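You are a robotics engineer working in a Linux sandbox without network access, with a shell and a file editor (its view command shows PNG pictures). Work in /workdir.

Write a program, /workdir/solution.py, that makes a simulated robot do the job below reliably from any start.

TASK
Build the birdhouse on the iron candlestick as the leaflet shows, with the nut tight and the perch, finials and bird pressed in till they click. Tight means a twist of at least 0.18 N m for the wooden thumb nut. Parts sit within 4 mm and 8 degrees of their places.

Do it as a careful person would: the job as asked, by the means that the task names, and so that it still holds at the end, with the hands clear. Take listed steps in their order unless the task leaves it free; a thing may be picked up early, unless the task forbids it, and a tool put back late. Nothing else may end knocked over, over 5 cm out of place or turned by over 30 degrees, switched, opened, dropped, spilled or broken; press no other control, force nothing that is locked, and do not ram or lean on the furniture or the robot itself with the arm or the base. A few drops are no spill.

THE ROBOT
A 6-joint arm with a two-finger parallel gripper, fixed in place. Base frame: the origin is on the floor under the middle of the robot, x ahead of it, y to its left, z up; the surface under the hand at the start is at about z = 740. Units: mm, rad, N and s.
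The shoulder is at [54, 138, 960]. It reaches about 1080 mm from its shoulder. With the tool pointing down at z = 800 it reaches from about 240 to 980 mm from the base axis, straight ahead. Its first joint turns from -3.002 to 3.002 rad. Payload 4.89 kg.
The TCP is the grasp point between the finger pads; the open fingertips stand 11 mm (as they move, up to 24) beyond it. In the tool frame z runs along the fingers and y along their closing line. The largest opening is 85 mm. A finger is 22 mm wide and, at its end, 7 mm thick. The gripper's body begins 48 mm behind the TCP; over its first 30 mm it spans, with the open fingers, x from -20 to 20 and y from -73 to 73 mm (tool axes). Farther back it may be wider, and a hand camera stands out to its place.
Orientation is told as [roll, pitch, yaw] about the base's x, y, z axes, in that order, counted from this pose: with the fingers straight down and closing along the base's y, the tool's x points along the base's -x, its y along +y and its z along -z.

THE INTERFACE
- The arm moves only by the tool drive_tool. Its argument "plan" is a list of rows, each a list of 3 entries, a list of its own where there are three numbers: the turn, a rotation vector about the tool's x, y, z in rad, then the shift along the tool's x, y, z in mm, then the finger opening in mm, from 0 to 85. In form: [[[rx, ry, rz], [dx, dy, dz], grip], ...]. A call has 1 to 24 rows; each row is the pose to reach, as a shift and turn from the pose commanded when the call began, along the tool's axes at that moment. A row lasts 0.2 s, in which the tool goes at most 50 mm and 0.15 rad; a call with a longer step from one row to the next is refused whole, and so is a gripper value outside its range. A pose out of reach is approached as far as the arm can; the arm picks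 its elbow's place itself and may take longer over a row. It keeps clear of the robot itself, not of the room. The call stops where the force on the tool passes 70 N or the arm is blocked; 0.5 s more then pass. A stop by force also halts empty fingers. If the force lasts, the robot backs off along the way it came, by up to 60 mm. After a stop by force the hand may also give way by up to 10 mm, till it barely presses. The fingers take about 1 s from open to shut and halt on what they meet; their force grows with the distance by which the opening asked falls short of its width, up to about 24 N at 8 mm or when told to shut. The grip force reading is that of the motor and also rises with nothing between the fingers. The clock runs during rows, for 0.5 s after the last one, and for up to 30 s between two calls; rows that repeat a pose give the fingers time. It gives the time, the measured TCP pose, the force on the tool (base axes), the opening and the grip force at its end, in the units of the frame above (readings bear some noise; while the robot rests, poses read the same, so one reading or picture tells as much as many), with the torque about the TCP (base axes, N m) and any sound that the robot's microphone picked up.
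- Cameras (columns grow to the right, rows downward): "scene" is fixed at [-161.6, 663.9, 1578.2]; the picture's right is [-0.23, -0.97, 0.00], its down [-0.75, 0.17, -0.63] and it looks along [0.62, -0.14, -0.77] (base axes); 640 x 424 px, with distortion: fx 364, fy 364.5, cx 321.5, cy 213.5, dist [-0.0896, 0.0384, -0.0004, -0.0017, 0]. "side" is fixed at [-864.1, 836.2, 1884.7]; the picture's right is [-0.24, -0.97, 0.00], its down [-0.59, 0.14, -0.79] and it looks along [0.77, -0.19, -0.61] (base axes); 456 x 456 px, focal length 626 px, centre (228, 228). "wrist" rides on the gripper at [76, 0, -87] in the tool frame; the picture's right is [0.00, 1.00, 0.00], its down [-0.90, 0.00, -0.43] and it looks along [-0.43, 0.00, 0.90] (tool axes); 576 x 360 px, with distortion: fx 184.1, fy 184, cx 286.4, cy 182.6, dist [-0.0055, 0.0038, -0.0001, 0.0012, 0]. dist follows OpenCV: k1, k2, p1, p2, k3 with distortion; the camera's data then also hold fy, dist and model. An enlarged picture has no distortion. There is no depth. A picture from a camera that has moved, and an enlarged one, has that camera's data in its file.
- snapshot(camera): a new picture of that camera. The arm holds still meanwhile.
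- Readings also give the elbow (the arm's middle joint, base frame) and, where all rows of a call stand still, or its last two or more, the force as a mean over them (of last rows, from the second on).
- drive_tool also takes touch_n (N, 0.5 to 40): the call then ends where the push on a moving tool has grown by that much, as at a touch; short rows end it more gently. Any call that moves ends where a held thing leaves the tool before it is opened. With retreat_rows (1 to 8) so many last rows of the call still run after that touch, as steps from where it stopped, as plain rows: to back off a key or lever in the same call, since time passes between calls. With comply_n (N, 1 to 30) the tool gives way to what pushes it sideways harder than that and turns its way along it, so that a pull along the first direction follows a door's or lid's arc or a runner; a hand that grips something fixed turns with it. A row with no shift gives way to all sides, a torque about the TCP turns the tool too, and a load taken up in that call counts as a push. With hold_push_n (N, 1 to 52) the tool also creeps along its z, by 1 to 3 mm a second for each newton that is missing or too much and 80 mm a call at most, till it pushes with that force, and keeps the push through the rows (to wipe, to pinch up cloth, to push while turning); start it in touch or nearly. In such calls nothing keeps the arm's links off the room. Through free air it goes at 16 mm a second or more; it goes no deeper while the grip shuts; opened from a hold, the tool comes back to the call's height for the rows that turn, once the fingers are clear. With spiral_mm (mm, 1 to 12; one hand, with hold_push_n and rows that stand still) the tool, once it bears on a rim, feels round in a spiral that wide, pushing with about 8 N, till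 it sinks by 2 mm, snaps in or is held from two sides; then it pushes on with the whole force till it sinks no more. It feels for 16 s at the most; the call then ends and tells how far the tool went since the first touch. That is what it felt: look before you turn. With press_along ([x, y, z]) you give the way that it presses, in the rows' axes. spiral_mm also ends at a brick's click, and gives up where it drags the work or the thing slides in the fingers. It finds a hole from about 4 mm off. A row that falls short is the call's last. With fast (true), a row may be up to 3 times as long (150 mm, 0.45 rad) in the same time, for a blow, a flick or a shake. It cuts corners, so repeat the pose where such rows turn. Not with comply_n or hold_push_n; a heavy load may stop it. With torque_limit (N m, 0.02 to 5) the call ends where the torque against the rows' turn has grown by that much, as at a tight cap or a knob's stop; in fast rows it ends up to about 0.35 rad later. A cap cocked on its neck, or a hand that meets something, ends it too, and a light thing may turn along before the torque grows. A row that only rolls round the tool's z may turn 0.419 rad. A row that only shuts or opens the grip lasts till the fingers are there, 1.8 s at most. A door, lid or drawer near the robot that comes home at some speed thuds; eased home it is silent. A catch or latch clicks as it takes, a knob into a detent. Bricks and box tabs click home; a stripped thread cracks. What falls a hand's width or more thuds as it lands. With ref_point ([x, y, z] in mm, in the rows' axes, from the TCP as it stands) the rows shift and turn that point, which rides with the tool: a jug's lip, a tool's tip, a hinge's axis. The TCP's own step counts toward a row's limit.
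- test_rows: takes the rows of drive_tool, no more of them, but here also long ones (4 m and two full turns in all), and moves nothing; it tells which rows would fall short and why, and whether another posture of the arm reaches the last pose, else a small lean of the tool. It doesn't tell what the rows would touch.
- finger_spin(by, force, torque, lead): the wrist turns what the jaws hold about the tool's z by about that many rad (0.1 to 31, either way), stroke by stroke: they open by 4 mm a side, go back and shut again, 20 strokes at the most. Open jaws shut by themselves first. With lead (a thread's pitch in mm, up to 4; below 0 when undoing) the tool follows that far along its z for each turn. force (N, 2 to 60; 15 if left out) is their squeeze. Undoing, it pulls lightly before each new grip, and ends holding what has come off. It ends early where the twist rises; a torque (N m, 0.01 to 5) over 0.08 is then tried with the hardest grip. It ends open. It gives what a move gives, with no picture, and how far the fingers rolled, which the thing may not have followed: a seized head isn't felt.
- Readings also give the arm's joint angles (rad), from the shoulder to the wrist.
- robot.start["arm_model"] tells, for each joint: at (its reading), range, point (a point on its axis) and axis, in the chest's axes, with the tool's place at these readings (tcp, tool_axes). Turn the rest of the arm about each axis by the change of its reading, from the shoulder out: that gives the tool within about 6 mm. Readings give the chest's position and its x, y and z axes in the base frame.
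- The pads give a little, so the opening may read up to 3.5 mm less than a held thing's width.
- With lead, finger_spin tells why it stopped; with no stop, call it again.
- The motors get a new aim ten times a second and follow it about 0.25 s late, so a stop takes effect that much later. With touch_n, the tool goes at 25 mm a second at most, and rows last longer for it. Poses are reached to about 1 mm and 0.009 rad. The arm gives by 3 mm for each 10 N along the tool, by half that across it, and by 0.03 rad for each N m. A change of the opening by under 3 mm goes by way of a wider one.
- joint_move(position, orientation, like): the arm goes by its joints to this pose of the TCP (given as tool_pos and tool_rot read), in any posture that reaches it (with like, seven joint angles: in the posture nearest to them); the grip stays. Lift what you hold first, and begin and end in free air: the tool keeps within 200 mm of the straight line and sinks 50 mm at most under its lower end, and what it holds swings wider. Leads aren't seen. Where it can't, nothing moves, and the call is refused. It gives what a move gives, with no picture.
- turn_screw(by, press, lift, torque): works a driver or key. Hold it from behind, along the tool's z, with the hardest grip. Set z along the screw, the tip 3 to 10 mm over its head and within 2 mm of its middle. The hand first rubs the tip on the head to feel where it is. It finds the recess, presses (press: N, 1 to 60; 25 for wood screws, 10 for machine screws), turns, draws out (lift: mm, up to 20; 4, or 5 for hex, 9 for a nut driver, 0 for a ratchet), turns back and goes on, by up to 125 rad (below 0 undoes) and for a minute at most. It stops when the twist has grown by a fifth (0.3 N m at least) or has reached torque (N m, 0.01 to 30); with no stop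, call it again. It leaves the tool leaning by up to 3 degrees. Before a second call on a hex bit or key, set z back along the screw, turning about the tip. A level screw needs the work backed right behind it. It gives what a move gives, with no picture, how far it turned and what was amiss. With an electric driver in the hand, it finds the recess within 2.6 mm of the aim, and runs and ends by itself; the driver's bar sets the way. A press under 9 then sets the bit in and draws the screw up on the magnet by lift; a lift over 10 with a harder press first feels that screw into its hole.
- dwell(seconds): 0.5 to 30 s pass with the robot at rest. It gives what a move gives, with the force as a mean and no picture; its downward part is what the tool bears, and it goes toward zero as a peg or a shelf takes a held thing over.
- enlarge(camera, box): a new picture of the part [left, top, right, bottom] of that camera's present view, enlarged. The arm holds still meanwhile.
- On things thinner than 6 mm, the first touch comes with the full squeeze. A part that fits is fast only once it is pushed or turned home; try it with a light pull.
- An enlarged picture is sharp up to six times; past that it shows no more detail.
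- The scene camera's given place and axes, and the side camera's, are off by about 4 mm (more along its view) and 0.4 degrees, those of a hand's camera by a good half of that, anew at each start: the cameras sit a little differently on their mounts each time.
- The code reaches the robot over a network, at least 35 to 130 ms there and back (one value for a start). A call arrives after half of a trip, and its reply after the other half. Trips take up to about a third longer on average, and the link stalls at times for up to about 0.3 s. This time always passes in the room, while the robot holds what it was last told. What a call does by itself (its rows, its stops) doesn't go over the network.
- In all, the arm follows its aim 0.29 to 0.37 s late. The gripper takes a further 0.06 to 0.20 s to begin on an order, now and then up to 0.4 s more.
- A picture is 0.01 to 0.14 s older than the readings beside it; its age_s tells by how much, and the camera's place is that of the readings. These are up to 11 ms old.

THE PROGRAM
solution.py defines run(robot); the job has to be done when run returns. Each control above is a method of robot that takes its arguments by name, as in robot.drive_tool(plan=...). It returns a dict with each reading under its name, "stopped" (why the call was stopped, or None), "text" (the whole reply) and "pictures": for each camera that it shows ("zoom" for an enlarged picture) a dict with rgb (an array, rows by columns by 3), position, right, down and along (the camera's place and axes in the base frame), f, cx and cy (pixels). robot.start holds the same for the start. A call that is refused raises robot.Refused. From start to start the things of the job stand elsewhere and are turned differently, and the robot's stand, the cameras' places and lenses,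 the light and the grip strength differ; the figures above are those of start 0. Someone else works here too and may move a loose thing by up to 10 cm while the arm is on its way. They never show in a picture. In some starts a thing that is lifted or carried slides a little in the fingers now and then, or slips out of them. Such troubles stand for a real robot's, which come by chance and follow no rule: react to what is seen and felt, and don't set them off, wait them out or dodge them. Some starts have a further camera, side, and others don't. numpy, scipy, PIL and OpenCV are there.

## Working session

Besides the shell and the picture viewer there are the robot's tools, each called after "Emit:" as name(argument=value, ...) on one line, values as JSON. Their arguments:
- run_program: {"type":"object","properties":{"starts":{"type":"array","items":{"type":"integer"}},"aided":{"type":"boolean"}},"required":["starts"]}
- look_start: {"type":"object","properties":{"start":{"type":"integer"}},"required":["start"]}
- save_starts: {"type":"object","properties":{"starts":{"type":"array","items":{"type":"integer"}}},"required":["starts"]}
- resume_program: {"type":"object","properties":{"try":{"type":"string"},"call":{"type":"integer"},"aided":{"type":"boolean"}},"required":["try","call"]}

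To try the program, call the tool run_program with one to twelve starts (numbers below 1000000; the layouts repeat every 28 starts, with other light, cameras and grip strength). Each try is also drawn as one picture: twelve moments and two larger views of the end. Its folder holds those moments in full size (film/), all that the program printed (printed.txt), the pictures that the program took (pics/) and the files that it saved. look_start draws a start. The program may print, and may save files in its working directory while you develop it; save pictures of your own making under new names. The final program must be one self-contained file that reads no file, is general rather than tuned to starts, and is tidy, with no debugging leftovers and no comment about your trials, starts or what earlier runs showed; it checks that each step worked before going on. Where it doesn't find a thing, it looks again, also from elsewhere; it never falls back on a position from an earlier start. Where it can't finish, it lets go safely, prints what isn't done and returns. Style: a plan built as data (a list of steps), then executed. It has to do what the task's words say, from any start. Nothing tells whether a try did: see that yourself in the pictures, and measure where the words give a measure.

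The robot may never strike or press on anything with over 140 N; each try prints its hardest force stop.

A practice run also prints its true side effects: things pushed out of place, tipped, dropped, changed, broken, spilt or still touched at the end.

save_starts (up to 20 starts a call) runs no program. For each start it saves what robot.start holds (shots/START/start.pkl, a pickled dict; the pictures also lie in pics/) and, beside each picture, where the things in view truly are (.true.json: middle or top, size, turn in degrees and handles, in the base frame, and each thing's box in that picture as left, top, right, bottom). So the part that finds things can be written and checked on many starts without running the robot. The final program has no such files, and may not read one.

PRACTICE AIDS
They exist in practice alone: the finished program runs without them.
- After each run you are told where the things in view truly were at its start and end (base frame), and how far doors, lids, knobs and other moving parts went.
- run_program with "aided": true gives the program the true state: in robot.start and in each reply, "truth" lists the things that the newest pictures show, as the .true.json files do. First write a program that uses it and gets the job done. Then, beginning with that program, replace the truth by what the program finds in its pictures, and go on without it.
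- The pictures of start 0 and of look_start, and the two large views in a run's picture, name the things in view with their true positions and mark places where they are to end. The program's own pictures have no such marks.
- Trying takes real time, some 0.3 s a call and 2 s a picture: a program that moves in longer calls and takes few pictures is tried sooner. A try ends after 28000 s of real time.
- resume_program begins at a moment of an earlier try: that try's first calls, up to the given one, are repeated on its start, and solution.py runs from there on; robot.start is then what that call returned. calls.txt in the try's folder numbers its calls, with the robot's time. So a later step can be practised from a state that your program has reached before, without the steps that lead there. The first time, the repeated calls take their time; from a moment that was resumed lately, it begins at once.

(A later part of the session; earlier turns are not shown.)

Emit:
run_program(starts=[91,92,93,94,95,96,97,112,113,114,115,116])

```text
start 91: the program ran to its end; ended at 1145 s after 660 calls; force stops 0; side effects: none; picture: runs/033_start91/film.png
truly, at the start (base frame, mm): iron candlestick middle [433.0, 551.0, 787.0], turned 19.0 degrees; birdhouse floor middle [366.0, 749.0, 753.0], turned -137.0 degrees; plain back gable middle [365.0, 983.0, 815.0], turned -36.0 degrees; front gable middle [482.0, 898.0, 816.0], turned -36.0 degrees; side wall middle [708.0, 622.0, 784.0], turned -45.0 degrees; side wall middle [784.0, 545.0, 784.0], turned -45.0 degrees; birdhouse roof middle [627.0, 495.0, 786.0], turned -128.0 degrees; fence picket middle [672.0, 344.0, 773.0], turned -36.0 degrees; fence picket middle [702.0, 384.0, 773.0],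 turned -36.0 degrees; fence picket middle [731.0, 424.0, 773.0], turned -36.0 degrees; fence picket middle [711.0, 315.0, 773.0], turned -36.0 degrees; fence picket middle [740.0, 356.0, 773.0], turned -36.0 degrees; fence picket middle [770.0, 396.0, 773.0], turned -36.0 degrees; wooden thumb nut middle [166.0, 748.0, 749.0], turned -42.0 degrees; pine perch middle [206.0, 839.0, 777.0], turned -32.0 degrees; ridge finial middle [247.0, 907.0, 774.0], turned -32.0 degrees
truly, at the end (base frame, mm): iron candlestick middle [433.0, 550.0, 787.0], turned 19.0 degrees; birdhouse floor middle [412.0, 543.0, 828.0], turned -71.0 degrees; plain back gable middle [471.0, 563.0, 883.0], turned 109.0 degrees; front gable middle [397.0, 537.0, 882.0], turned -71.0 degrees; side wall middle [448.0, 513.0, 865.0], turned 19.0 degrees; side wall middle [421.0, 588.0, 865.0], turned 19.0 degrees; birdhouse roof middle [435.0, 550.0, 929.0], turned -71.0 degrees; fence picket middle [351.0, 501.0, 844.0], turned -71.0 degrees; fence picket middle [358.0, 481.0, 844.0], turned -71.0 degrees; fence picket middle [365.0, 459.0, 844.0], turned -71.0 degrees; fence picket middle [339.0, 537.0, 844.0], turned 109.0 degrees; fence picket middle [331.0, 558.0, 844.0], turned 109.0 degrees; fence picket middle [324.0, 578.0, 844.0], turned 109.0 degrees; wooden thumb nut middle [433.0, 550.0, 836.0], turned -80.0 degrees; pine perch middle [375.0, 529.0, 867.0], turned -71.0 degrees; ridge finial middle [388.0, 534.0, 986.0], turned -41.0 degrees
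#93 drag gable rack [-25. -34.]
The birdhouse is built.
calls 660 real 2183

start 92: the program ran to its end; ended at 1374 s after 777 calls; force stops 0; side effects: none; picture: runs/033_start92/film.png
truly, at the start (base frame, mm): iron candlestick middle [619.0, 684.0, 787.0], turned 127.0 degrees; birdhouse floor middle [354.0, 674.0, 753.0], turned 139.0 degrees; plain back gable middle [366.0, 950.0, 815.0], turned -49.0 degrees; front gable middle [460.0, 840.0, 816.0], turned -49.0 degrees; side wall middle [789.0, 573.0, 784.0], turned -58.0 degrees; side wall middle [846.0, 482.0, 784.0], turned -58.0 degrees; birdhouse roof middle [653.0, 458.0, 786.0], turned -125.0 degrees; fence picket middle [709.0, 292.0, 773.0], turned -36.0 degrees; fence picket middle [738.0, 332.0, 773.0], turned -36.0 degrees; fence picket middle [767.0, 372.0, 773.0], turned -36.0 degrees; fence picket middle [747.0, 263.0, 773.0], turned -36.0 degrees; fence picket middle [777.0, 304.0, 773.0], turned -36.0 degrees; fence picket middle [806.0, 344.0, 773.0], turned -36.0 degrees; wooden thumb nut middle [540.0, 387.0, 749.0], turned -119.0 degrees; pine perch middle [174.0, 791.0, 777.0], turned -29.0 degrees; ridge finial middle [213.0, 861.0, 774.0], turned -29.0 degrees
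truly, at the end (base frame, mm): iron candlestick middle [619.0, 684.0, 787.0], turned 127.0 degrees; birdhouse floor middle [601.0, 671.0, 828.0], turned -53.0 degrees; plain back gable middle [651.0, 708.0, 883.0], turned 127.0 degrees; front gable middle [587.0, 661.0, 882.0], turned -53.0 degrees; side wall middle [596.0, 717.0, 865.0], turned -143.0 degrees; side wall middle [643.0, 653.0, 865.0], turned 37.0 degrees; birdhouse roof middle [620.0, 685.0, 929.0], turned -53.0 degrees; fence picket middle [555.0, 613.0, 844.0], turned 127.0 degrees; fence picket middle [568.0, 595.0, 844.0], turned -53.0 degrees; fence picket middle [581.0, 577.0, 844.0], turned -53.0 degrees; fence picket middle [532.0, 643.0, 844.0], turned -53.0 degrees; fence picket middle [519.0, 661.0, 844.0], turned 127.0 degrees; fence picket middle [506.0, 678.0, 844.0], turned 127.0 degrees; wooden thumb nut middle [619.0, 684.0, 836.0], turned -93.0 degrees; pine perch middle [569.0, 647.0, 867.0], turned -53.0 degrees; ridge finial middle [580.0, 655.0, 986.0], turned -83.0 degrees
#114 travel Trouble the back gable slipped out
#142 found back gable at [331. 974. 768.] up [-0.  1.  0.] in None
The birdhouse is built.
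calls 777 real 2481

start 93: the program ran to its end; ended at 2169 s after 1111 calls; force stops 0; side effects: none; picture: runs/033_start93/film.png
truly, at the start (base frame, mm): iron candlestick middle [528.0, 719.0, 787.0], turned 84.0 degrees; birdhouse floor middle [258.0, 674.0, 753.0], turned -56.0 degrees; plain back gable middle [326.0, 993.0, 815.0], turned -46.0 degrees; front gable middle [427.0, 890.0, 816.0], turned -46.0 degrees; side wall middle [660.0, 610.0, 784.0], turned -29.0 degrees; side wall middle [754.0, 557.0, 784.0], turned -29.0 degrees; birdhouse roof middle [571.0, 424.0, 786.0], turned -10.0 degrees; fence picket middle [682.0, 301.0, 773.0], turned -37.0 degrees; fence picket middle [712.0, 340.0, 773.0], turned -37.0 degrees; fence picket middle [742.0, 380.0, 773.0], turned -37.0 degrees; fence picket middle [720.0, 272.0, 773.0], turned -37.0 degrees; fence picket middle [750.0, 311.0, 773.0], turned -37.0 degrees; fence picket middle [780.0, 351.0, 773.0], turned -37.0 degrees; wooden thumb nut middle [416.0, 491.0, 749.0], turned 129.0 degrees; pine perch middle [148.0, 830.0, 777.0], turned -42.0 degrees; ridge finial middle [202.0, 889.0, 774.0], turned -42.0 degrees
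truly, at the end (base frame, mm): iron candlestick middle [528.0, 719.0, 787.0], turned 84.0 degrees; birdhouse floor middle [526.0, 696.0, 828.0], turned -6.0 degrees; plain back gable middle [532.0, 758.0, 882.0], turned 174.0 degrees; front gable middle [525.0, 679.0, 882.0], turned -5.0 degrees; side wall middle [568.0, 716.0, 865.0], turned -96.0 degrees; side wall middle [489.0, 723.0, 865.0], turned 84.0 degrees; birdhouse roof middle [529.0, 719.0, 929.0], turned -6.0 degrees; fence picket middle [538.0, 623.0, 844.0], turned -6.0 degrees; fence picket middle [560.0, 621.0, 844.0], turned -6.0 degrees; fence picket middle [582.0, 619.0, 844.0], turned -6.0 degrees; fence picket middle [500.0, 627.0, 844.0], turned 174.0 degrees; fence picket middle [478.0, 629.0, 844.0], turned 174.0 degrees; fence picket middle [457.0, 631.0, 844.0], turned 174.0 degrees; wooden thumb nut middle [528.0, 719.0, 836.0], turned 170.0 degrees; pine perch middle [523.0, 656.0, 867.0], turned 175.0 degrees; ridge finial middle [202.0, 889.0, 774.0], turned -42.0 degrees
#98 drag gable rack [-30. -29.]
#125 travel Trouble the back gable slipped out
#153 found back gable at [ 354. 1037.  755.] up [-0.11 -0.98 -0.19] in None
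#209 found back gable at [350. 647. 787.] up [ 0.71  0.   -0.71] in None
#224 travel Trouble the back gable slipped out
#495 found back gable at [292. 702. 787.] up [ 0.71  0.   -0.71] in None
#547 found back gable at [361. 630. 792.] up [ 1. -0. -0.] in None
#563 travel Trouble the back gable slipped out
#601 found back gable at [510. 555. 787.] up [-0.71 -0.   -0.71] in None
#656 found back gable at [361. 632. 749.] up [0. 1. 0.] in None
#1104 travel Trouble the finial 1 slipped out
ion.py", line 2148, in g
    try: r = f(self, *a, **k)
             ~^^^^^^^^^^^^^^^
  File "solution.py", line 894, in look
    return self.enlarge(np.r_[centre - half, centre + half], camera)
           ~~~~~~~~~~~~^^^^^^^^^^^^^^^^^^^^^^^^^^^^^^^^^^^^^^^^^^^^^
  File "solution.py", line 897, in enlarge
    picture = self.robot.enlarge(camera=camera, box=[float(c) for c in corners])["pictures"]["zoom"]
              ~~~~~~~~~~~~~~~~~~^^^^^^^^^^^^^^^^^^^^^^^^^^^^^^^^^^^^^^^^^^^^^^^^
  File "solution.py", line 2136, in call
    if _time.time() - _T0 > _CAP[0]: raise SystemError('real time cap')
                                     ^^^^^^^^^^^^^^^^^^^^^^^^^^^^^^^^^^
SystemError: real time cap

calls 1111 real 3600

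start 94: the program ran to its end; ended at 1232 s after 719 calls; force stops 0; side effects: none; picture: runs/033_start94/film.png
truly, at the start (base frame, mm): iron candlestick middle [606.0, 618.0, 787.0], turned -76.0 degrees; birdhouse floor middle [344.0, 593.0, 753.0], turned -63.0 degrees; plain back gable middle [389.0, 893.0, 815.0], turned -26.0 degrees; front gable middle [518.0, 831.0, 816.0], turned -26.0 degrees; side wall middle [762.0, 556.0, 784.0], turned -46.0 degrees; side wall middle [836.0, 478.0, 784.0], turned -46.0 degrees; birdhouse roof middle [542.0, 334.0, 786.0], turned -45.0 degrees; fence picket middle [626.0, 208.0, 773.0], turned -42.0 degrees; fence picket middle [660.0, 245.0, 773.0], turned -42.0 degrees; fence picket middle [694.0, 282.0, 773.0], turned -42.0 degrees; fence picket middle [662.0, 175.0, 773.0], turned -42.0 degrees; fence picket middle [695.0, 212.0, 773.0], turned -42.0 degrees; fence picket middle [729.0, 249.0, 773.0], turned -42.0 degrees; wooden thumb nut middle [531.0, 482.0, 749.0], turned 120.0 degrees; pine perch middle [181.0, 709.0, 777.0], turned -40.0 degrees; ridge finial middle [232.0, 771.0, 774.0], turned -40.0 degrees
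truly, at the end (base frame, mm): iron candlestick middle [606.0, 618.0, 787.0], turned -76.0 degrees; birdhouse floor middle [584.0, 613.0, 828.0], turned -77.0 degrees; plain back gable middle [645.0, 627.0, 882.0], turned 103.0 degrees; front gable middle [567.0, 608.0, 883.0], turned -76.0 degrees; side wall middle [616.0, 578.0, 865.0], turned 13.0 degrees; side wall middle [597.0, 656.0, 865.0], turned 13.0 degrees; birdhouse roof middle [605.0, 617.0, 929.0], turned -77.0 degrees; fence picket middle [519.0, 578.0, 844.0], turned -77.0 degrees; fence picket middle [524.0, 556.0, 844.0], turned -76.0 degrees; fence picket middle [529.0, 535.0, 844.0], turned -76.0 degrees; fence picket middle [510.0, 614.0, 844.0], turned 103.0 degrees; fence picket middle [505.0, 635.0, 844.0], turned 103.0 degrees; fence picket middle [500.0, 657.0, 844.0], turned 103.0 degrees; wooden thumb nut middle [606.0, 618.0, 836.0], turned 93.0 degrees; pine perch middle [545.0, 603.0, 867.0], turned -77.0 degrees; ridge finial middle [556.0, 606.0, 987.0], turned -107.0 degrees
#96 drag gable rack [-18. -38.]
#115 pick Trouble the back gable could not be grasped
#142 found back gable at [374. 861. 815.] up [-0.   -0.03  1.  ] in gable rack
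The birdhouse is built.
calls 719 real 2305

start 95: the program ran to its end; ended at 1273 s after 694 calls; force stops 0; side effects: none; picture: runs/033_start95/film.png
truly, at the start (base frame, mm): iron candlestick middle [542.0, 590.0, 787.0], turned 125.0 degrees; birdhouse floor middle [296.0, 679.0, 753.0], turned -67.0 degrees; plain back gable middle [319.0, 926.0, 815.0], turned -52.0 degrees; front gable middle [407.0, 812.0, 816.0], turned -52.0 degrees; side wall middle [723.0, 518.0, 784.0], turned -52.0 degrees; side wall middle [790.0, 434.0, 784.0], turned -52.0 degrees; birdhouse roof middle [542.0, 347.0, 786.0], turned -127.0 degrees; fence picket middle [669.0, 171.0, 773.0], turned -8.0 degrees; fence picket middle [675.0, 221.0, 773.0], turned -8.0 degrees; fence picket middle [682.0, 270.0, 773.0], turned -8.0 degrees; fence picket middle [716.0, 165.0, 773.0], turned -8.0 degrees; fence picket middle [723.0, 214.0, 773.0], turned -8.0 degrees; fence picket middle [730.0, 264.0, 773.0], turned -8.0 degrees; wooden thumb nut middle [364.0, 529.0, 749.0], turned 29.0 degrees; pine perch middle [130.0, 800.0, 777.0], turned -47.0 degrees; ridge finial middle [189.0, 854.0, 774.0], turned -47.0 degrees
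truly, at the end (base frame, mm): iron candlestick middle [542.0, 589.0, 787.0], turned 125.0 degrees; birdhouse floor middle [524.0, 576.0, 828.0], turned -55.0 degrees; plain back gable middle [575.0, 612.0, 882.0], turned 125.0 degrees; front gable middle [510.0, 566.0, 882.0], turned -55.0 degrees; side wall middle [566.0, 557.0, 865.0], turned 35.0 degrees; side wall middle [520.0, 622.0, 865.0], turned 35.0 degrees; birdhouse roof middle [542.0, 589.0, 929.0], turned -55.0 degrees; fence picket middle [477.0, 519.0, 844.0], turned -55.0 degrees; fence picket middle [455.0, 550.0, 844.0], turned 125.0 degrees; fence picket middle [442.0, 568.0, 844.0], turned 125.0 degrees; fence picket middle [489.0, 501.0, 844.0], turned -55.0 degrees; fence picket middle [501.0, 483.0, 844.0], turned -55.0 degrees; fence picket middle [429.0, 586.0, 844.0], turned 125.0 degrees; wooden thumb nut middle [542.0, 589.0, 836.0], turned 43.0 degrees; pine perch middle [491.0, 553.0, 867.0], turned -55.0 degrees; ridge finial middle [501.0, 560.0, 986.0], turned -85.0 degrees
#186 travel Trouble the wall 1 slipped out
#213 found wall 1 at [726. 576. 758.] up [0.01 0.9  0.43] in None
The birdhouse is built.
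calls 694 real 2311

start 96: the program ran to its end; ended at 1093 s after 642 calls; force stops 0; side effects: none; picture: runs/033_start96/film.png
truly, at the start (base frame, mm): iron candlestick middle [566.0, 632.0, 787.0], turned -145.0 degrees; birdhouse floor middle [291.0, 574.0, 753.0], turned 76.0 degrees; plain back gable middle [328.0, 863.0, 815.0], turned -33.0 degrees; front gable middle [450.0, 786.0, 816.0], turned -33.0 degrees; side wall middle [687.0, 509.0, 784.0], turned -40.0 degrees; side wall middle [769.0, 439.0, 784.0], turned -40.0 degrees; birdhouse roof middle [580.0, 363.0, 786.0], turned 167.0 degrees; fence picket middle [709.0, 208.0, 773.0], turned -16.0 degrees; fence picket middle [722.0, 256.0, 773.0], turned -16.0 degrees; fence picket middle [736.0, 304.0, 773.0], turned -16.0 degrees; fence picket middle [755.0, 194.0, 773.0], turned -16.0 degrees; fence picket middle [768.0, 243.0, 773.0], turned -16.0 degrees; wooden thumb nut middle [478.0, 451.0, 749.0], turned -74.0 degrees; pine perch middle [139.0, 761.0, 777.0], turned -55.0 degrees; ridge finial middle [204.0, 806.0, 774.0], turned -55.0 degrees; ridge finial middle [166.0, 721.0, 774.0], turned -55.0 degrees
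truly, at the end (base frame, mm): iron candlestick middle [566.0, 632.0, 787.0], turned -145.0 degrees; birdhouse floor middle [548.0, 620.0, 828.0], turned -55.0 degrees; plain back gable middle [599.0, 656.0, 882.0], turned 125.0 degrees; front gable middle [534.0, 610.0, 882.0], turned -54.0 degrees; side wall middle [590.0, 601.0, 865.0], turned 35.0 degrees; side wall middle [544.0, 665.0, 865.0], turned 36.0 degrees; birdhouse roof middle [567.0, 633.0, 929.0], turned 125.0 degrees; fence picket middle [501.0, 563.0, 844.0], turned -55.0 degrees; fence picket middle [479.0, 594.0, 844.0], turned 125.0 degrees; fence picket middle [466.0, 611.0, 844.0], turned 125.0 degrees; fence picket middle [513.0, 545.0, 844.0], turned -55.0 degrees; fence picket middle [526.0, 527.0, 844.0], turned -55.0 degrees; fence picket middle [453.0, 629.0, 844.0], turned 125.0 degrees; wooden thumb nut middle [566.0, 632.0, 836.0], turned -112.0 degrees; pine perch middle [516.0, 596.0, 867.0], turned -54.0 degrees; ridge finial middle [527.0, 604.0, 986.0], turned -115.0 degrees
The birdhouse is built.
calls 642 real 2083

start 97: the program ran to its end; ended at 1186 s after 708 calls; force stops 0; side effects: none; picture: runs/033_start97/film.png
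truly, at the start (base frame, mm): iron candlestick middle [588.0, 650.0, 787.0], turned -174.0 degrees; birdhouse floor middle [340.0, 670.0, 753.0], turned -136.0 degrees; plain back gable middle [411.0, 922.0, 815.0], turned -55.0 degrees; front gable middle [494.0, 804.0, 816.0], turned -55.0 degrees; side wall middle [760.0, 555.0, 784.0], turned -51.0 degrees; side wall middle [828.0, 472.0, 784.0], turned -51.0 degrees; birdhouse roof middle [571.0, 340.0, 786.0], turned 121.0 degrees; fence picket middle [712.0, 270.0, 773.0], turned -47.0 degrees; fence picket middle [748.0, 304.0, 773.0], turned -47.0 degrees; fence picket middle [785.0, 338.0, 773.0], turned -47.0 degrees; fence picket middle [745.0, 235.0, 773.0], turned -47.0 degrees; fence picket middle [781.0, 269.0, 773.0], turned -47.0 degrees; fence picket middle [818.0, 303.0, 773.0], turned -47.0 degrees; wooden thumb nut middle [188.0, 646.0, 749.0], turned -73.0 degrees; pine perch middle [203.0, 839.0, 777.0], turned -70.0 degrees; ridge finial middle [278.0, 865.0, 774.0], turned -70.0 degrees
truly, at the end (base frame, mm): iron candlestick middle [588.0, 650.0, 787.0], turned -174.0 degrees; birdhouse floor middle [566.0, 648.0, 828.0], turned -84.0 degrees; plain back gable middle [628.0, 655.0, 882.0], turned 96.0 degrees; front gable middle [549.0, 646.0, 882.0], turned -84.0 degrees; side wall middle [594.0, 611.0, 865.0], turned 6.0 degrees; side wall middle [585.0, 690.0, 865.0], turned 6.0 degrees; birdhouse roof middle [588.0, 650.0, 929.0], turned 96.0 degrees; fence picket middle [497.0, 622.0, 844.0], turned -84.0 degrees; fence picket middle [499.0, 600.0, 844.0], turned -84.0 degrees; fence picket middle [502.0, 578.0, 844.0], turned -84.0 degrees; fence picket middle [493.0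, 659.0, 844.0], turned 96.0 degrees; fence picket middle [490.0, 681.0, 844.0], turned 96.0 degrees; fence picket middle [488.0, 703.0, 844.0], turned 96.0 degrees; wooden thumb nut middle [588.0, 650.0, 836.0], turned -73.0 degrees; pine perch middle [526.0, 644.0, 867.0], turned -84.0 degrees; ridge finial middle [538.0, 645.0, 986.0], turned -114.0 degrees
The birdhouse is built.
calls 708 real 2245

start 112: the program ran to its end; ended at 1241 s after 781 calls; force stops 0; side effects: none; picture: runs/033_start112/film.png
truly, at the start (base frame, mm): iron candlestick middle [453.0, 491.0, 787.0], turned -29.0 degrees; birdhouse floor middle [267.0, 565.0, 753.0], turned -39.0 degrees; plain back gable middle [273.0, 825.0, 815.0], turned -49.0 degrees; front gable middle [367.0, 716.0, 816.0], turned -49.0 degrees; side wall middle [606.0, 518.0, 784.0], turned -41.0 degrees; side wall middle [688.0, 448.0, 784.0], turned -41.0 degrees; birdhouse roof middle [501.0, 308.0, 786.0], turned -132.0 degrees; fence picket middle [688.0, 313.0, 773.0], turned -42.0 degrees; fence picket middle [722.0, 350.0, 773.0], turned -42.0 degrees; fence picket middle [756.0, 387.0, 773.0], turned -42.0 degrees; fence picket middle [724.0, 281.0, 773.0], turned -42.0 degrees; fence picket middle [757.0, 317.0, 773.0], turned -42.0 degrees; fence picket middle [791.0, 354.0, 773.0], turned -42.0 degrees; wooden thumb nut middle [498.0, 632.0, 749.0], turned -141.0 degrees; pine perch middle [103.0, 710.0, 777.0], turned -72.0 degrees; ridge finial middle [179.0, 735.0, 774.0], turned -72.0 degrees
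truly, at the end (base frame, mm): iron candlestick middle [453.0, 493.0, 787.0], turned -28.0 degrees; birdhouse floor middle [442.0, 473.0, 828.0], turned -29.0 degrees; plain back gable middle [473.0, 527.0, 883.0], turned 152.0 degrees; front gable middle [434.0, 458.0, 882.0], turned -29.0 degrees; side wall middle [489.0, 474.0, 865.0], turned 62.0 degrees; side wall middle [419.0, 512.0, 865.0], turned 62.0 degrees; birdhouse roof middle [453.0, 492.0, 929.0], turned -29.0 degrees; fence picket middle [425.0, 401.0, 844.0], turned -29.0 degrees; fence picket middle [444.0, 390.0, 844.0], turned -29.0 degrees; fence picket middle [463.0, 380.0, 844.0], turned -29.0 degrees; fence picket middle [392.0, 419.0, 844.0], turned 152.0 degrees; fence picket middle [372.0, 430.0, 844.0], turned 152.0 degrees; fence picket middle [353.0, 440.0, 844.0], turned -28.0 degrees; wooden thumb nut middle [453.0, 493.0, 836.0], turned -143.0 degrees; pine perch middle [423.0, 438.0, 867.0], turned 154.0 degrees; ridge finial middle [429.0, 448.0, 986.0], turned -88.0 degrees
#296 click Trouble the perch does not click
#340 click Trouble the perch does not click
The birdhouse is built.
calls 781 real 2383

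start 113: the program ran to its end; ended at 1731 s after 978 calls; force stops 0; side effects: none; picture: runs/033_start113/film.png
truly, at the start (base frame, mm): iron candlestick middle [611.0, 650.0, 787.0], turned -165.0 degrees; birdhouse floor middle [347.0, 629.0, 753.0], turned 142.0 degrees; plain back gable middle [429.0, 924.0, 815.0], turned -29.0 degrees; front gable middle [554.0, 853.0, 816.0], turned -29.0 degrees; side wall middle [792.0, 530.0, 784.0], turned -32.0 degrees; side wall middle [883.0, 473.0, 784.0], turned -32.0 degrees; birdhouse roof middle [667.0, 388.0, 786.0], turned 34.0 degrees; fence picket middle [685.0, 239.0, 773.0], turned -53.0 degrees; fence picket middle [725.0, 269.0, 773.0], turned -53.0 degrees; fence picket middle [765.0, 300.0, 773.0], turned -53.0 degrees; fence picket middle [714.0, 201.0, 773.0], turned -53.0 degrees; fence picket middle [754.0, 231.0, 773.0], turned -53.0 degrees; fence picket middle [794.0, 261.0, 773.0], turned -53.0 degrees; wooden thumb nut middle [469.0, 463.0, 749.0], turned -168.0 degrees; pine perch middle [227.0, 820.0, 777.0], turned -54.0 degrees; ridge finial middle [291.0, 867.0, 774.0], turned -54.0 degrees
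truly, at the end (base frame, mm): iron candlestick middle [611.0, 650.0, 787.0], turned -165.0 degrees; birdhouse floor middle [590.0, 644.0, 828.0], turned -75.0 degrees; plain back gable middle [650.0, 660.0, 882.0], turned 105.0 degrees; front gable middle [573.0, 639.0, 882.0], turned -75.0 degrees; side wall middle [623.0, 611.0, 865.0], turned 15.0 degrees; side wall middle [602.0, 688.0, 865.0], turned 15.0 degrees; birdhouse roof middle [610.0, 649.0, 929.0], turned 105.0 degrees; fence picket middle [526.0, 607.0, 844.0], turned -75.0 degrees; fence picket middle [531.0, 585.0, 844.0], turned -75.0 degrees; fence picket middle [537.0, 564.0, 844.0], turned 105.0 degrees; fence picket middle [516.0, 644.0, 844.0], turned 105.0 degrees; fence picket middle [510.0, 665.0, 844.0], turned 105.0 degrees; fence picket middle [504.0, 686.0, 844.0], turned 105.0 degrees; wooden thumb nut middle [611.0, 650.0, 836.0], turned -154.0 degrees; pine perch middle [551.0, 633.0, 867.0], turned -75.0 degrees; ridge finial middle [562.0, 636.0, 986.0], turned -107.0 degrees
#46 travel Trouble the floor slipped out
#74 found floor at [384. 682. 753.] up [-0.  0.  1.] in None
#141 drag gable rack [-21. -37.]
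#165 travel Trouble the back gable slipped out
#192 found back gable at [403. 876. 815.] up [-0.    0.31  0.95] in gable rack
#525 travel Trouble the picket 3 slipped out
#551 found picket 3 at [787. 303. 761.] up [-0. -1.  0.] in None
#606 found picket 3 at [421. 593. 766.] up [-0. -0.  1.] in None
#659 travel Trouble the picket 6 slipped out
#686 found picket 6 at [764. 277. 765.] up [-1. -0. -0.] in None
The birdhouse is built.
calls 978 real 2992

start 114: the program ran to its end; ended at 1486 s after 854 calls; force stops 0; side effects: none; picture: runs/033_start114/film.png
truly, at the start (base frame, mm): iron candlestick middle [633.0, 570.0, 787.0], turned -56.0 degrees; birdhouse floor middle [389.0, 611.0, 753.0], turned 31.0 degrees; plain back gable middle [420.0, 837.0, 815.0], turned -42.0 degrees; front gable middle [527.0, 741.0, 816.0], turned -42.0 degrees; side wall middle [770.0, 459.0, 784.0], turned -44.0 degrees; side wall middle [847.0, 383.0, 784.0], turned -44.0 degrees; birdhouse roof middle [610.0, 321.0, 786.0], turned 144.0 degrees; fence picket middle [686.0, 163.0, 773.0], turned -23.0 degrees; fence picket middle [706.0, 209.0, 773.0], turned -23.0 degrees; fence picket middle [726.0, 255.0, 773.0], turned -23.0 degrees; fence picket middle [730.0, 144.0, 773.0], turned -23.0 degrees; fence picket middle [750.0, 190.0, 773.0], turned -23.0 degrees; fence picket middle [770.0, 236.0, 773.0], turned -23.0 degrees; wooden thumb nut middle [481.0, 486.0, 749.0], turned -117.0 degrees; pine perch middle [237.0, 738.0, 777.0], turned -31.0 degrees; ridge finial middle [278.0, 807.0, 774.0], turned -31.0 degrees
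truly, at the end (base frame, mm): iron candlestick middle [633.0, 569.0, 787.0], turned -56.0 degrees; birdhouse floor middle [614.0, 557.0, 828.0], turned -56.0 degrees; plain back gable middle [746.0, 544.0, 792.0], turned -156.0 degrees; front gable middle [500.0, 472.0, 748.0], turned -68.0 degrees; side wall middle [644.0, 548.0, 843.0], turned 26.0 degrees; side wall middle [610.0, 604.0, 866.0], turned 34.0 degrees; birdhouse roof middle [610.0, 321.0, 786.0], turned 144.0 degrees; fence picket middle [686.0, 163.0, 773.0], turned -23.0 degrees; fence picket middle [706.0, 209.0, 773.0], turned -23.0 degrees; fence picket middle [726.0, 255.0, 773.0], turned -23.0 degrees; fence picket middle [730.0, 144.0, 773.0], turned -23.0 degrees; fence picket middle [750.0, 190.0, 773.0], turned -23.0 degrees; fence picket middle [770.0, 236.0, 773.0], turned -23.0 degrees; wooden thumb nut middle [633.0, 569.0, 836.0], turned -93.0 degrees; pine perch middle [425.0, 592.0, 747.0], turned 143.0 degrees; ridge finial middle [282.0, 816.0, 774.0], turned -30.0 degrees
#248 set Trouble the wall 1 does not go in
#390 click Trouble the perch does not click
#437 click Trouble the perch does not click
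#517 click Trouble the perch does not click
#565 click Trouble the perch does not click
#645 click Trouble the perch does not click
#711 click Trouble the perch does not click
#793 click Trouble the perch does not click
#840 click Trouble the perch does not click
Stopped: the perch does not click.
Stopped: row 1 steps farther than a row can; nothing moved.
Not done: the perch, a picket, a picket, a picket, a picket, a picket, a picket, the roof, a finial, a finial, the bird.
calls 853 real 2715

start 115: the program ran to its end; ended at 1165 s after 683 calls; force stops 0; side effects: none; picture: runs/033_start115/film.png
truly, at the start (base frame, mm): iron candlestick middle [469.0, 624.0, 787.0], turned -134.0 degrees; birdhouse floor middle [240.0, 640.0, 753.0], turned -53.0 degrees; plain back gable middle [365.0, 923.0, 815.0], turned -20.0 degrees; front gable middle [501.0, 874.0, 816.0], turned -20.0 degrees; side wall middle [652.0, 560.0, 784.0], turned -54.0 degrees; side wall middle [715.0, 473.0, 784.0], turned -54.0 degrees; birdhouse roof middle [522.0, 390.0, 786.0], turned -154.0 degrees; fence picket middle [585.0, 260.0, 773.0], turned -39.0 degrees; fence picket middle [617.0, 298.0, 773.0], turned -39.0 degrees; fence picket middle [649.0, 337.0, 773.0], turned -39.0 degrees; fence picket middle [622.0, 229.0, 773.0], turned -39.0 degrees; fence picket middle [654.0, 268.0, 773.0], turned -39.0 degrees; fence picket middle [686.0, 306.0, 773.0], turned -39.0 degrees; wooden thumb nut middle [354.0, 421.0, 749.0], turned -8.0 degrees; pine perch middle [165.0, 844.0, 777.0], turned -38.0 degrees; ridge finial middle [214.0, 908.0, 774.0], turned -38.0 degrees
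truly, at the end (base frame, mm): iron candlestick middle [469.0, 624.0, 787.0], turned -134.0 degrees; birdhouse floor middle [453.0, 607.0, 828.0], turned -44.0 degrees; plain back gable middle [496.0, 652.0, 882.0], turned 136.0 degrees; front gable middle [442.0, 595.0, 882.0], turned -44.0 degrees; side wall middle [440.0, 651.0, 865.0], turned 46.0 degrees; side wall middle [498.0, 596.0, 865.0], turned 46.0 degrees; birdhouse roof middle [468.0, 622.0, 929.0], turned 136.0 degrees; fence picket middle [418.0, 543.0, 844.0], turned 136.0 degrees; fence picket middle [434.0, 527.0, 844.0], turned -44.0 degrees; fence picket middle [449.0, 512.0, 844.0], turned -44.0 degrees; fence picket middle [390.0, 569.0, 844.0], turned -45.0 degrees; fence picket middle [374.0, 584.0, 844.0], turned 136.0 degrees; fence picket middle [358.0, 599.0, 844.0], turned 136.0 degrees; wooden thumb nut middle [469.0, 624.0, 836.0], turned -57.0 degrees; pine perch middle [426.0, 578.0, 867.0], turned -44.0 degrees; ridge finial middle [433.0, 586.0, 986.0], turned -44.0 degrees
#521 pick Trouble the roof has been moved
The birdhouse is built.
calls 683 real 2237

start 116: the program ran to its end; ended at 1162 s after 683 calls; force stops 0; side effects: none; picture: runs/033_start116/film.png
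truly, at the start (base frame, mm): iron candlestick middle [543.0, 617.0, 787.0], turned -58.0 degrees; birdhouse floor middle [281.0, 634.0, 753.0], turned 135.0 degrees; plain back gable middle [279.0, 884.0, 815.0], turned -41.0 degrees; front gable middle [388.0, 791.0, 816.0], turned -41.0 degrees; side wall middle [685.0, 521.0, 784.0], turned -36.0 degrees; side wall middle [772.0, 457.0, 784.0], turned -36.0 degrees; birdhouse roof middle [594.0, 391.0, 786.0], turned -9.0 degrees; fence picket middle [670.0, 281.0, 773.0], turned -47.0 degrees; fence picket middle [707.0, 315.0, 773.0], turned -47.0 degrees; fence picket middle [743.0, 349.0, 773.0], turned -47.0 degrees; fence picket middle [702.0, 246.0, 773.0], turned -47.0 degrees; fence picket middle [739.0, 280.0, 773.0], turned -47.0 degrees; fence picket middle [776.0, 314.0, 773.0], turned -47.0 degrees; wooden thumb nut middle [462.0, 308.0, 749.0], turned 6.0 degrees; pine perch middle [95.0, 768.0, 777.0], turned -65.0 degrees; ridge finial middle [168.0, 803.0, 774.0], turned -65.0 degrees
truly, at the end (base frame, mm): iron candlestick middle [543.0, 616.0, 787.0], turned -58.0 degrees; birdhouse floor middle [523.0, 604.0, 828.0], turned -58.0 degrees; plain back gable middle [576.0, 637.0, 882.0], turned 122.0 degrees; front gable middle [509.0, 595.0, 882.0], turned -58.0 degrees; side wall middle [565.0, 582.0, 865.0], turned 32.0 degrees; side wall middle [522.0, 650.0, 865.0], turned 32.0 degrees; birdhouse roof middle [542.0, 615.0, 929.0], turned -58.0 degrees; fence picket middle [473.0, 551.0, 844.0], turned -58.0 degrees; fence picket middle [484.0, 532.0, 844.0], turned -58.0 degrees; fence picket middle [495.0, 513.0, 844.0], turned -58.0 degrees; fence picket middle [453.0, 583.0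, 844.0], turned 122.0 degrees; fence picket middle [441.0, 601.0, 844.0], turned 122.0 degrees; fence picket middle [429.0, 620.0, 844.0], turned 122.0 degrees; wooden thumb nut middle [543.0, 616.0, 836.0], turned 8.0 degrees; pine perch middle [490.0, 583.0, 867.0], turned -58.0 degrees; ridge finial middle [499.0, 589.0, 986.0], turned -88.0 degrees
#31 pick Trouble the floor has been moved
#35 pick Trouble the floor has been moved
#360 set Trouble the picket 4 does not go in
The birdhouse is built.
calls 683 real 2244
```

```bash
cd /workdir && cat dev/lg.sh && ls runs/033_start114 && ls runs/033_start114/pics | wc -l && dev/lg.sh 033_start114 100 345 | cut -c1-220 | head -230
```

```text
#!/bin/bash
# lg.sh run from to : the log between two calls, without uneventful moves
awk -v a=$2 -v b=$3 'match($0,/^ *#[0-9]+/){n=substr($1,2)+0} n>=a && n<=b' /workdir/runs/$1/log.txt | sed 's/stopped in row.*force on the tool changed.*/TOUCH/' | cut -c1-170 | if [ -z "$4" ]; then grep -v "^    #.*drive [0-9]*  p.*F\[-\?[01]\.[0-9], -\?[01]\.[0-9], -\?[01]\.[0-9]\] w[0-9.]* *$"; else cat; fi
calls.txt
film
film.png
log.txt
pics
printed.txt
s0010.pkl
s0042.pkl
s0074.pkl
s0109.pkl
s0142.pkl
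s0174.pkl
s0208.pkl
s0253.pkl
s0292.pkl
s0352.pkl
s0398.pkl
s0445.pkl
s0479.pkl
s0525.pkl
s0572.pkl
s0607.pkl
s0653.pkl
s0672.pkl
s0719.pkl
s0755.pkl
s0801.pkl
solution.py
step00_27.pkl
step01_58.pkl
step02_93.pkl
step03_127.pkl
step04_158.pkl
step05_192.pkl
step06_336.pkl
survey.jpg
v001_locate_floor.jpg
v002_pick_floor.jpg
v003_examine_floor.jpg
v004_examine_floor.jpg
v005_locate_candlestick.jpg
v006_check_floor.jpg
v007_locate_nut.jpg
v008_pick_nut.jpg
v009_examine_nut.jpg
v010_examine_nut.jpg
v011_locate_candlestick.jpg
v012_refine_candlestick.jpg
v013_check_nut.jpg
v014_locate_gable_rack.jpg
v015_pick_back_gable.jpg
v016_examine_back_gable.jpg
v017_examine_back_gable.jpg
v018_locate_candlestick.jpg
v019_refine_candlestick.jpg
v020_check_back_gable.jpg
v021_locate_gable_rack.jpg
v022_pick_front_gable.jpg
v023_examine_front_gable.jpg
v024_examine_front_gable.jpg
v025_locate_candlestick.jpg
v026_refine_candlestick.jpg
v027_check_front_gable.jpg
v028_locate_wall_rack.jpg
v029_pick_wall_2.jpg
v030_examine_wall_2.jpg
v031_examine_wall_2.jpg
v032_locate_candlestick.jpg
v033_refine_candlestick.jpg
v034_check_wall_2.jpg
v035_locate_wall_rack.jpg
v036_pick_wall_1.jpg
v037_examine_wall_1.jpg
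v038_examine_wall_1.jpg
v039_locate_candlestick.jpg
v040_refine_candlestick.jpg
v041_examine_wall_1.jpg
v042_examine_wall_1.jpg
v043_locate_candlestick_FAIL.jpg
v044_locate_candlestick_FAIL.jpg
v045_search_candlestick_FAIL.jpg
v046_search_candlestick_FAIL.jpg
v047_search_candlestick_FAIL.jpg
v048_search_candlestick_FAIL.jpg
v049_search_candlestick_FAIL.jpg
v050_search_candlestick_FAIL.jpg
v051_search_candlestick.jpg
v052_examine_wall_1.jpg
v053_examine_wall_1.jpg
v054_locate_candlestick_FAIL.jpg
v055_locate_candlestick_FAIL.jpg
v056_search_candlestick_FAIL.jpg
v057_search_candlestick_FAIL.jpg
v058_search_candlestick_FAIL.jpg
v059_search_candlestick_FAIL.jpg
v060_search_candlestick_FAIL.jpg
v061_search_candlestick_FAIL.jpg
v062_search_candlestick.jpg
v063_refine_candlestick_FAIL.jpg
v064_check_wall_1.jpg
v065_locate_tray.jpg
v066_pick_perch.jpg
v067_examine_perch.jpg
v068_examine_perch.jpg
v069_locate_candlestick.jpg
v070_refine_candlestick.jpg
v071_refine_front_gable_FAIL.jpg
v072_examine_perch.jpg
v073_examine_perch.jpg
v074_locate_candlestick.jpg
v075_refine_candlestick_FAIL.jpg
v076_refine_front_gable_FAIL.jpg
v077_examine_perch.jpg
v078_examine_perch.jpg
v079_locate_tray.jpg
v080_refine_tray.jpg
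v081_check_perch.jpg
v082_locate_tray.jpg
v083_pick_perch.jpg
v084_examine_perch.jpg
v085_examine_perch.jpg
v086_locate_candlestick.jpg
v087_refine_candlestick.jpg
v088_refine_front_gable_FAIL.jpg
v089_examine_perch.jpg
v090_examine_perch.jpg
v091_locate_candlestick.jpg
v092_refine_candlestick_FAIL.jpg
v093_refine_front_gable_FAIL.jpg
v094_examine_perch.jpg
v095_examine_perch.jpg
v096_locate_tray.jpg
v097_refine_tray.jpg
v098_check_perch.jpg
v099_locate_tray.jpg
v100_pick_perch.jpg
v101_examine_perch.jpg
v102_examine_perch.jpg
v103_locate_candlestick.jpg
v104_refine_candlestick.jpg
v105_refine_front_gable_FAIL.jpg
v106_examine_perch.jpg
v107_examine_perch.jpg
v108_locate_candlestick.jpg
v109_examine_perch.jpg
v110_examine_perch.jpg
v111_locate_candlestick.jpg
v112_refine_candlestick_FAIL.jpg
v113_refine_front_gable_FAIL.jpg
v114_examine_perch.jpg
v115_examine_perch.jpg
v116_locate_tray.jpg
v117_refine_tray.jpg
v118_check_perch.jpg
v119_locate_tray.jpg
v120_pick_perch.jpg
v121_examine_perch.jpg
v122_examine_perch.jpg
v123_locate_candlestick.jpg
v124_refine_candlestick.jpg
v125_refine_front_gable_FAIL.jpg
v126_examine_perch.jpg
v127_examine_perch.jpg
v128_locate_candlestick.jpg
v129_refine_candlestick_FAIL.jpg
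v130_refine_front_gable_FAIL.jpg
w0009.pkl
w0014.pkl
w0018.pkl
w0022.pkl
w0026.pkl
w0031.pkl
w0035.pkl
w0041.pkl
w0047.pkl
w0051.pkl
w0058.pkl
w0062.pkl
w0066.pkl
w0073.pkl
w0078.pkl
w0082.pkl
w0084.pkl
w0093.pkl
w0097.pkl
w0101.pkl
w0108.pkl
w0115.pkl
w0119.pkl
w0121.pkl
w0127.pkl
w0131.pkl
w0135.pkl
w0141.pkl
w0146.pkl
w0150.pkl
w0152.pkl
w0158.pkl
w0163.pkl
w0167.pkl
w0173.pkl
w0179.pkl
w0183.pkl
w0185.pkl
w0192.pkl
w0197.pkl
w0201.pkl
w0207.pkl
w0214.pkl
w0218.pkl
w0220.pkl
w0252.pkl
w0257.pkl
w0261.pkl
w0265.pkl
w0268.pkl
w0272.pkl
w0278.pkl
w0283.pkl
w0287.pkl
w0291.pkl
w0296.pkl
w0300.pkl
w0304.pkl
w0308.pkl
w0312.pkl
w0318.pkl
w0323.pkl
w0327.pkl
w0329.pkl
w0336.pkl
w0340.pkl
w0344.pkl
w0351.pkl
w0357.pkl
w0362.pkl
w0364.pkl
w0366.pkl
w0397.pkl
w0404.pkl
w0409.pkl
w0411.pkl
w0413.pkl
w0444.pkl
w0451.pkl
w0455.pkl
w0457.pkl
w0463.pkl
w0467.pkl
w0471.pkl
w0478.pkl
w0484.pkl
w0489.pkl
w0491.pkl
w0493.pkl
w0524.pkl
w0530.pkl
w0537.pkl
w0539.pkl
w0541.pkl
w0571.pkl
w0578.pkl
w0582.pkl
w0584.pkl
w0590.pkl
w0594.pkl
w0598.pkl
w0606.pkl
w0612.pkl
w0617.pkl
w0619.pkl
w0621.pkl
w0652.pkl
w0659.pkl
w0664.pkl
w0671.pkl
w0678.pkl
w0683.pkl
w0685.pkl
w0687.pkl
w0718.pkl
w0725.pkl
w0729.pkl
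w0731.pkl
w0737.pkl
w0741.pkl
w0745.pkl
w0754.pkl
w0760.pkl
w0765.pkl
w0767.pkl
w0769.pkl
w0800.pkl
w0807.pkl
w0812.pkl
w0814.pkl
w0816.pkl
322
    #105 t331.6 drive 10  p[438.8, 657.7, 1003.3] F[0.2, 0.8, -2.0] w12.0   
  v17 examine back gable ok 0.89 | 0.2 0.9 -0.0 / 0.6 -0.1 -0.2
  snug 0.96 of 0.89
  v18 locate candlestick ok 0.74 0.74 | -0.3 -0.1 -0.1 / -0.0 -0.0 -0.1
  snug 0.93 of 0.96
  v19 refine candlestick ok 0.76 | 0.1 0.1 -0.1 / 0.0 -0.0 0.0
  lined up for floor
    #123 t356.1 drive 19 {'touch_n': 5} p[665.2, 594.9, 946.8] F[-0.3, 0.0, 0.6] w12.0 TOUCH
  left 0.6 0.7 0.2 / 0.1 -0.1 -0.0
  v20 check back gable ok 0.72 0.72 | 0.3 -0.2 0.0 / 0.0 0.1 0.1
  check True 0.4 0.1
STEP 3 call 127
PICK front gable -> floor cost 1.0 off 0 lean -0 w12 play 0 real 938
  v21 locate gable rack ok 0.70 0.70 | -0.4 0.3 -0.0 / 0.0 0.0 0.1
    #133 t367.9 drive 4 {'touch_n': 6} p[525.7, 738.4, 880.1] F[0.2, 0.5, 0.2] w27.9   
  v22 pick front gable ok 0.72 | -0.1 -0.1 -0.1 / 0.0 0.1 0.0
  v24 examine front gable ok 0.80 | 0.4 1.0 0.7 / 0.7 -0.2 -0.0
  snug 0.90 of 0.96
  v25 locate candlestick ok 0.69 0.69 | 0.3 0.0 0.2 / -0.1 0.0 -0.1
  snug 0.96 of 0.90
  v26 refine candlestick ok 0.69 | -0.2 -0.1 0.2 / -0.0 0.0 0.0
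  lined up for floor
    #154 t392.0 drive 19 {'touch_n': 5} p[598.8, 545.7, 947.6] F[-0.2, -0.1, -0.1] w12.2 TOUCH
  left -0.1 1.0 0.2 / 0.5 -0.3 -0.0
  v27 check front gable ok 0.84 0.84 | -0.5 0.4 -0.7 / 0.3 -0.2 -0.0
  check True 0.9 0.3
STEP 4 call 158
PICK wall 2 -> floor cost 0.9 off 0 lean -0 w6 play 0 real 1031
  v28 locate wall rack ok 0.55 0.55 | -0.7 0.2 -0.0 / -0.0 -0.0 -0.1
    #165 t408.8 drive 5 {'touch_n': 6} p[768.8, 457.9, 825.3] F[0.5, -0.8, 0.0] w22.1   
  v29 pick wall 2 ok 0.80 | -0.0 -0.9 0.0 / -0.2 0.1 -0.2
  v31 examine wall 2 ok 0.57 0.65 | -1.0 -0.3 1.2 / -0.2 0.2 0.0
  snug 0.78 of 0.90
  v32 locate candlestick ok 0.73 0.73 | 0.0 -0.6 -0.1 / -0.0 0.1 -0.0
  snug 0.77 of 0.78
  v33 refine candlestick ok 0.73 | -0.3 0.2 -0.1 / -0.0 0.0 -0.0
  lined up for floor
    #187 t440.2 drive 24 {'touch_n': 5} p[654.5, 535.4, 948.7] F[0.8, 0.5, -0.3] w6.0   
    #188 t445.7 drive 24 {'touch_n': 5} p[654.6, 535.5, 906.4] F[0.4, 0.0, 0.0] w6.0 TOUCH
  left -0.3 -0.1 0.9 / 0.1 0.2 0.1
  v34 check wall 2 ok 0.48 0.48 | -0.1 -0.0 0.1 / 0.0 -0.0 0.0
  check True 0.1 0.0
STEP 5 call 192
PICK wall 1 -> floor cost 0.9 off 0 lean 0 w6 play 0 real 1153
  v35 locate wall rack ok 0.60 0.62 | 0.7 -0.5 0.0 / -0.0 -0.0 -0.3
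    #199 t461.7 drive 5 {'touch_n': 6} p[846.4, 382.4, 825.5] F[0.4, -0.4, -0.6] w22.0   
  v36 pick wall 1 ok 0.78 | -0.3 -0.8 -0.0 / -0.0 -0.2 0.5
  v38 examine wall 1 ok 0.56 | -0.3 -1.3 0.6 / -1.0 0.7 0.0
  snug 0.54 of 0.78
  v39 locate candlestick ok 0.61 0.61 | 0.2 -0.1 0.0 / -0.1 0.0 -0.1
  snug 0.66 of 0.54
  v40 refine candlestick ok 0.63 | -0.3 0.2 0.0 / 0.0 0.0 0.1
  lined up for floor
    #222 t497.6 drive 24 {'touch_n': 5} p[611.0, 603.1, 949.0] F[0.0, 0.1, -0.2] w5.8   
    #223 t502.7 drive 24 {'touch_n': 5} p[611.0, 602.9, 910.5] F[-0.7, 0.7, 0.8] w5.8 TOUCH
    #224 t504.2 drive 8 {'touch_n': 5} p[610.9, 603.1, 910.5] F[-0.3, -0.3, 1.3] w5.8 TOUCH
    #227 t513.1 drive 24 {'touch_n': 5} p[612.2, 601.2, 966.2] F[-0.8, 1.0, -0.5] w5.8 TOUCH
    #228 t514.6 drive 24 {'touch_n': 5} p[612.7, 601.7, 964.7] F[-0.3, 2.0, -1.0] w5.8 TOUCH
    #229 t520.1 drive 24 {'touch_n': 8} p[611.8, 602.1, 918.5] F[-2.9, 4.2, 2.5] w5.8   
    #230 t522.2 drive 8 {'touch_n': 8} p[611.8, 602.1, 910.7] F[-2.5, 1.8, 2.3] w5.8 TOUCH
    #231 t524.3 drive 8 {'touch_n': 12} p[612.3, 602.3, 910.7] F[-1.9, 2.3, 1.5] w5.8 TOUCH
    #234 t534.5 drive 24 {'touch_n': 5} p[611.6, 602.6, 948.2] F[0.6, 0.4, 0.3] w5.8   
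    #235 t539.6 drive 24 {'touch_n': 5} p[610.7, 603.5, 910.6] F[-0.9, 0.6, 1.6] w5.8 TOUCH
    #236 t541.0 drive 8 {'touch_n': 5} p[610.7, 603.5, 910.5] F[0.4, 0.6, 1.8] w5.8 TOUCH
    #239 t551.2 drive 24 {'touch_n': 5} p[609.6, 601.3, 949.9] F[0.2, 0.5, -0.8] w5.8   
    #240 t556.2 drive 24 {'touch_n': 5} p[610.1, 601.9, 910.7] F[0.1, 0.3, 1.0] w5.8 TOUCH
    #241 t557.6 drive 8 {'touch_n': 5} p[610.1, 601.9, 910.7] F[0.2, -0.1, 1.2] w5.8 TOUCH
    #244 t567.8 drive 24 {'touch_n': 5} p[612.6, 603.5, 949.5] F[-0.6, -1.0, -0.8] w5.8   
    #245 t572.9 drive 24 {'touch_n': 5} p[612.1, 603.7, 910.3] F[0.3, -0.2, -0.3] w5.8 TOUCH
    #246 t574.4 drive 8 {'touch_n': 5} p[612.2, 603.6, 910.3] F[-0.3, -0.4, 0.1] w5.8 TOUCH
  !! set Trouble the wall 1 does not go in
  v42 examine wall 1 ok 0.35 0.59 0.59 0.58 0.58 | -0.7 1.5 -2.8 / 1.1 -0.5 0.0
  snug 0.60 of 0.54
  v43 locate candlestick FAIL 0.25 0.25 | 0.0 0.0 0.0 / -0.0 -0.0 0.0
  v44 locate candlestick FAIL 0.25 0.25 | 0.0 0.0 0.0 / -0.0 -0.0 0.0
  v45 search candlestick FAIL  | 0.0 0.0 0.0 / -0.0 -0.0 0.0
  v46 search candlestick FAIL  | 0.0 0.0 0.0 / -0.0 -0.0 0.0
  v47 search candlestick FAIL  | 0.0 0.0 0.0 / -0.0 -0.0 0.0
  v48 search candlestick FAIL  | 0.0 0.0 0.0 / -0.0 -0.0 0.0
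  v49 search candlestick FAIL  | 0.0 0.0 0.0 / -0.0 -0.0 0.0
  v50 search candlestick FAIL  | 0.0 0.0 0.0 / -0.0 -0.0 0.0
  v51 search candlestick ok 0.47 0.47 0.44 | 0.4 0.1 -0.0 / 0.0 -0.0 -0.0
  snug 0.14 of 0.60
  v53 examine wall 1 ok 0.26 0.61 0.61 0.61 0.61 | 2.5 0.0 -6.9 / -0.0 -0.7 0.0
  snug 0.64 of 0.60
  v54 locate candlestick FAIL 0.26 0.26 | 0.0 0.0 0.0 / -0.0 -0.0 0.0
  v55 locate candlestick FAIL 0.26 0.26 | 0.0 0.0 0.0 / -0.0 -0.0 0.0
  v56 search candlestick FAIL  | 0.0 0.0 0.0 / -0.0 -0.0 0.0
  v57 search candlestick FAIL  | 0.0 0.0 0.0 / -0.0 -0.0 0.0
  v58 search candlestick FAIL  | 0.0 0.0 0.0 / -0.0 -0.0 0.0
  v59 search candlestick FAIL  | 0.0 0.0 0.0 / -0.0 -0.0 0.0
  v60 search candlestick FAIL  | 0.0 0.0 0.0 / -0.0 -0.0 0.0
  v61 search candlestick FAIL  | 0.0 0.0 0.0 / -0.0 -0.0 0.0
  v62 search candlestick ok 0.47 0.47 0.46 | -0.4 -0.4 0.0 / 0.0 -0.0 -0.1
  snug 0.75 of 0.64
  v63 refine candlestick FAIL 0.26 | 0.0 0.0 0.0 / -0.0 -0.0 0.0
  lined up for floor
    #331 t757.9 drive 24 {'touch_n': 5} p[611.8, 603.0, 958.4] F[-0.3, -1.0, 0.6] w5.8   
    #332 t763.4 drive 24 {'touch_n': 5} p[611.0, 603.1, 917.0] F[-0.4, -0.3, 1.3] w5.8 TOUCH
  left -0.6 -0.3 0.8 / 0.2 0.3 -0.0
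  v64 check wall 1 ok 0.45 0.45 | -0.2 0.6 0.0 / -1.6 -0.2 1.5
  check True 1.7 2.2
STEP 6 call 336
PICK perch -> front gable cost 1.7 off 30 lean -0 w16 play 0 real 1690
  v65 locate tray ok 0.80 0.80 | 0.2 0.1 -0.1 / -0.0 0.0 -0.1
    #342 t777.6 drive 5 {'touch_n': 6} p[243.9, 733.6, 809.0] F[-0.4, 1.0, -0.4] w31.9   
  v66 pick perch ok 0.94 | 0.2 0.0 0.0 / -0.0 -0.1 0.0
```

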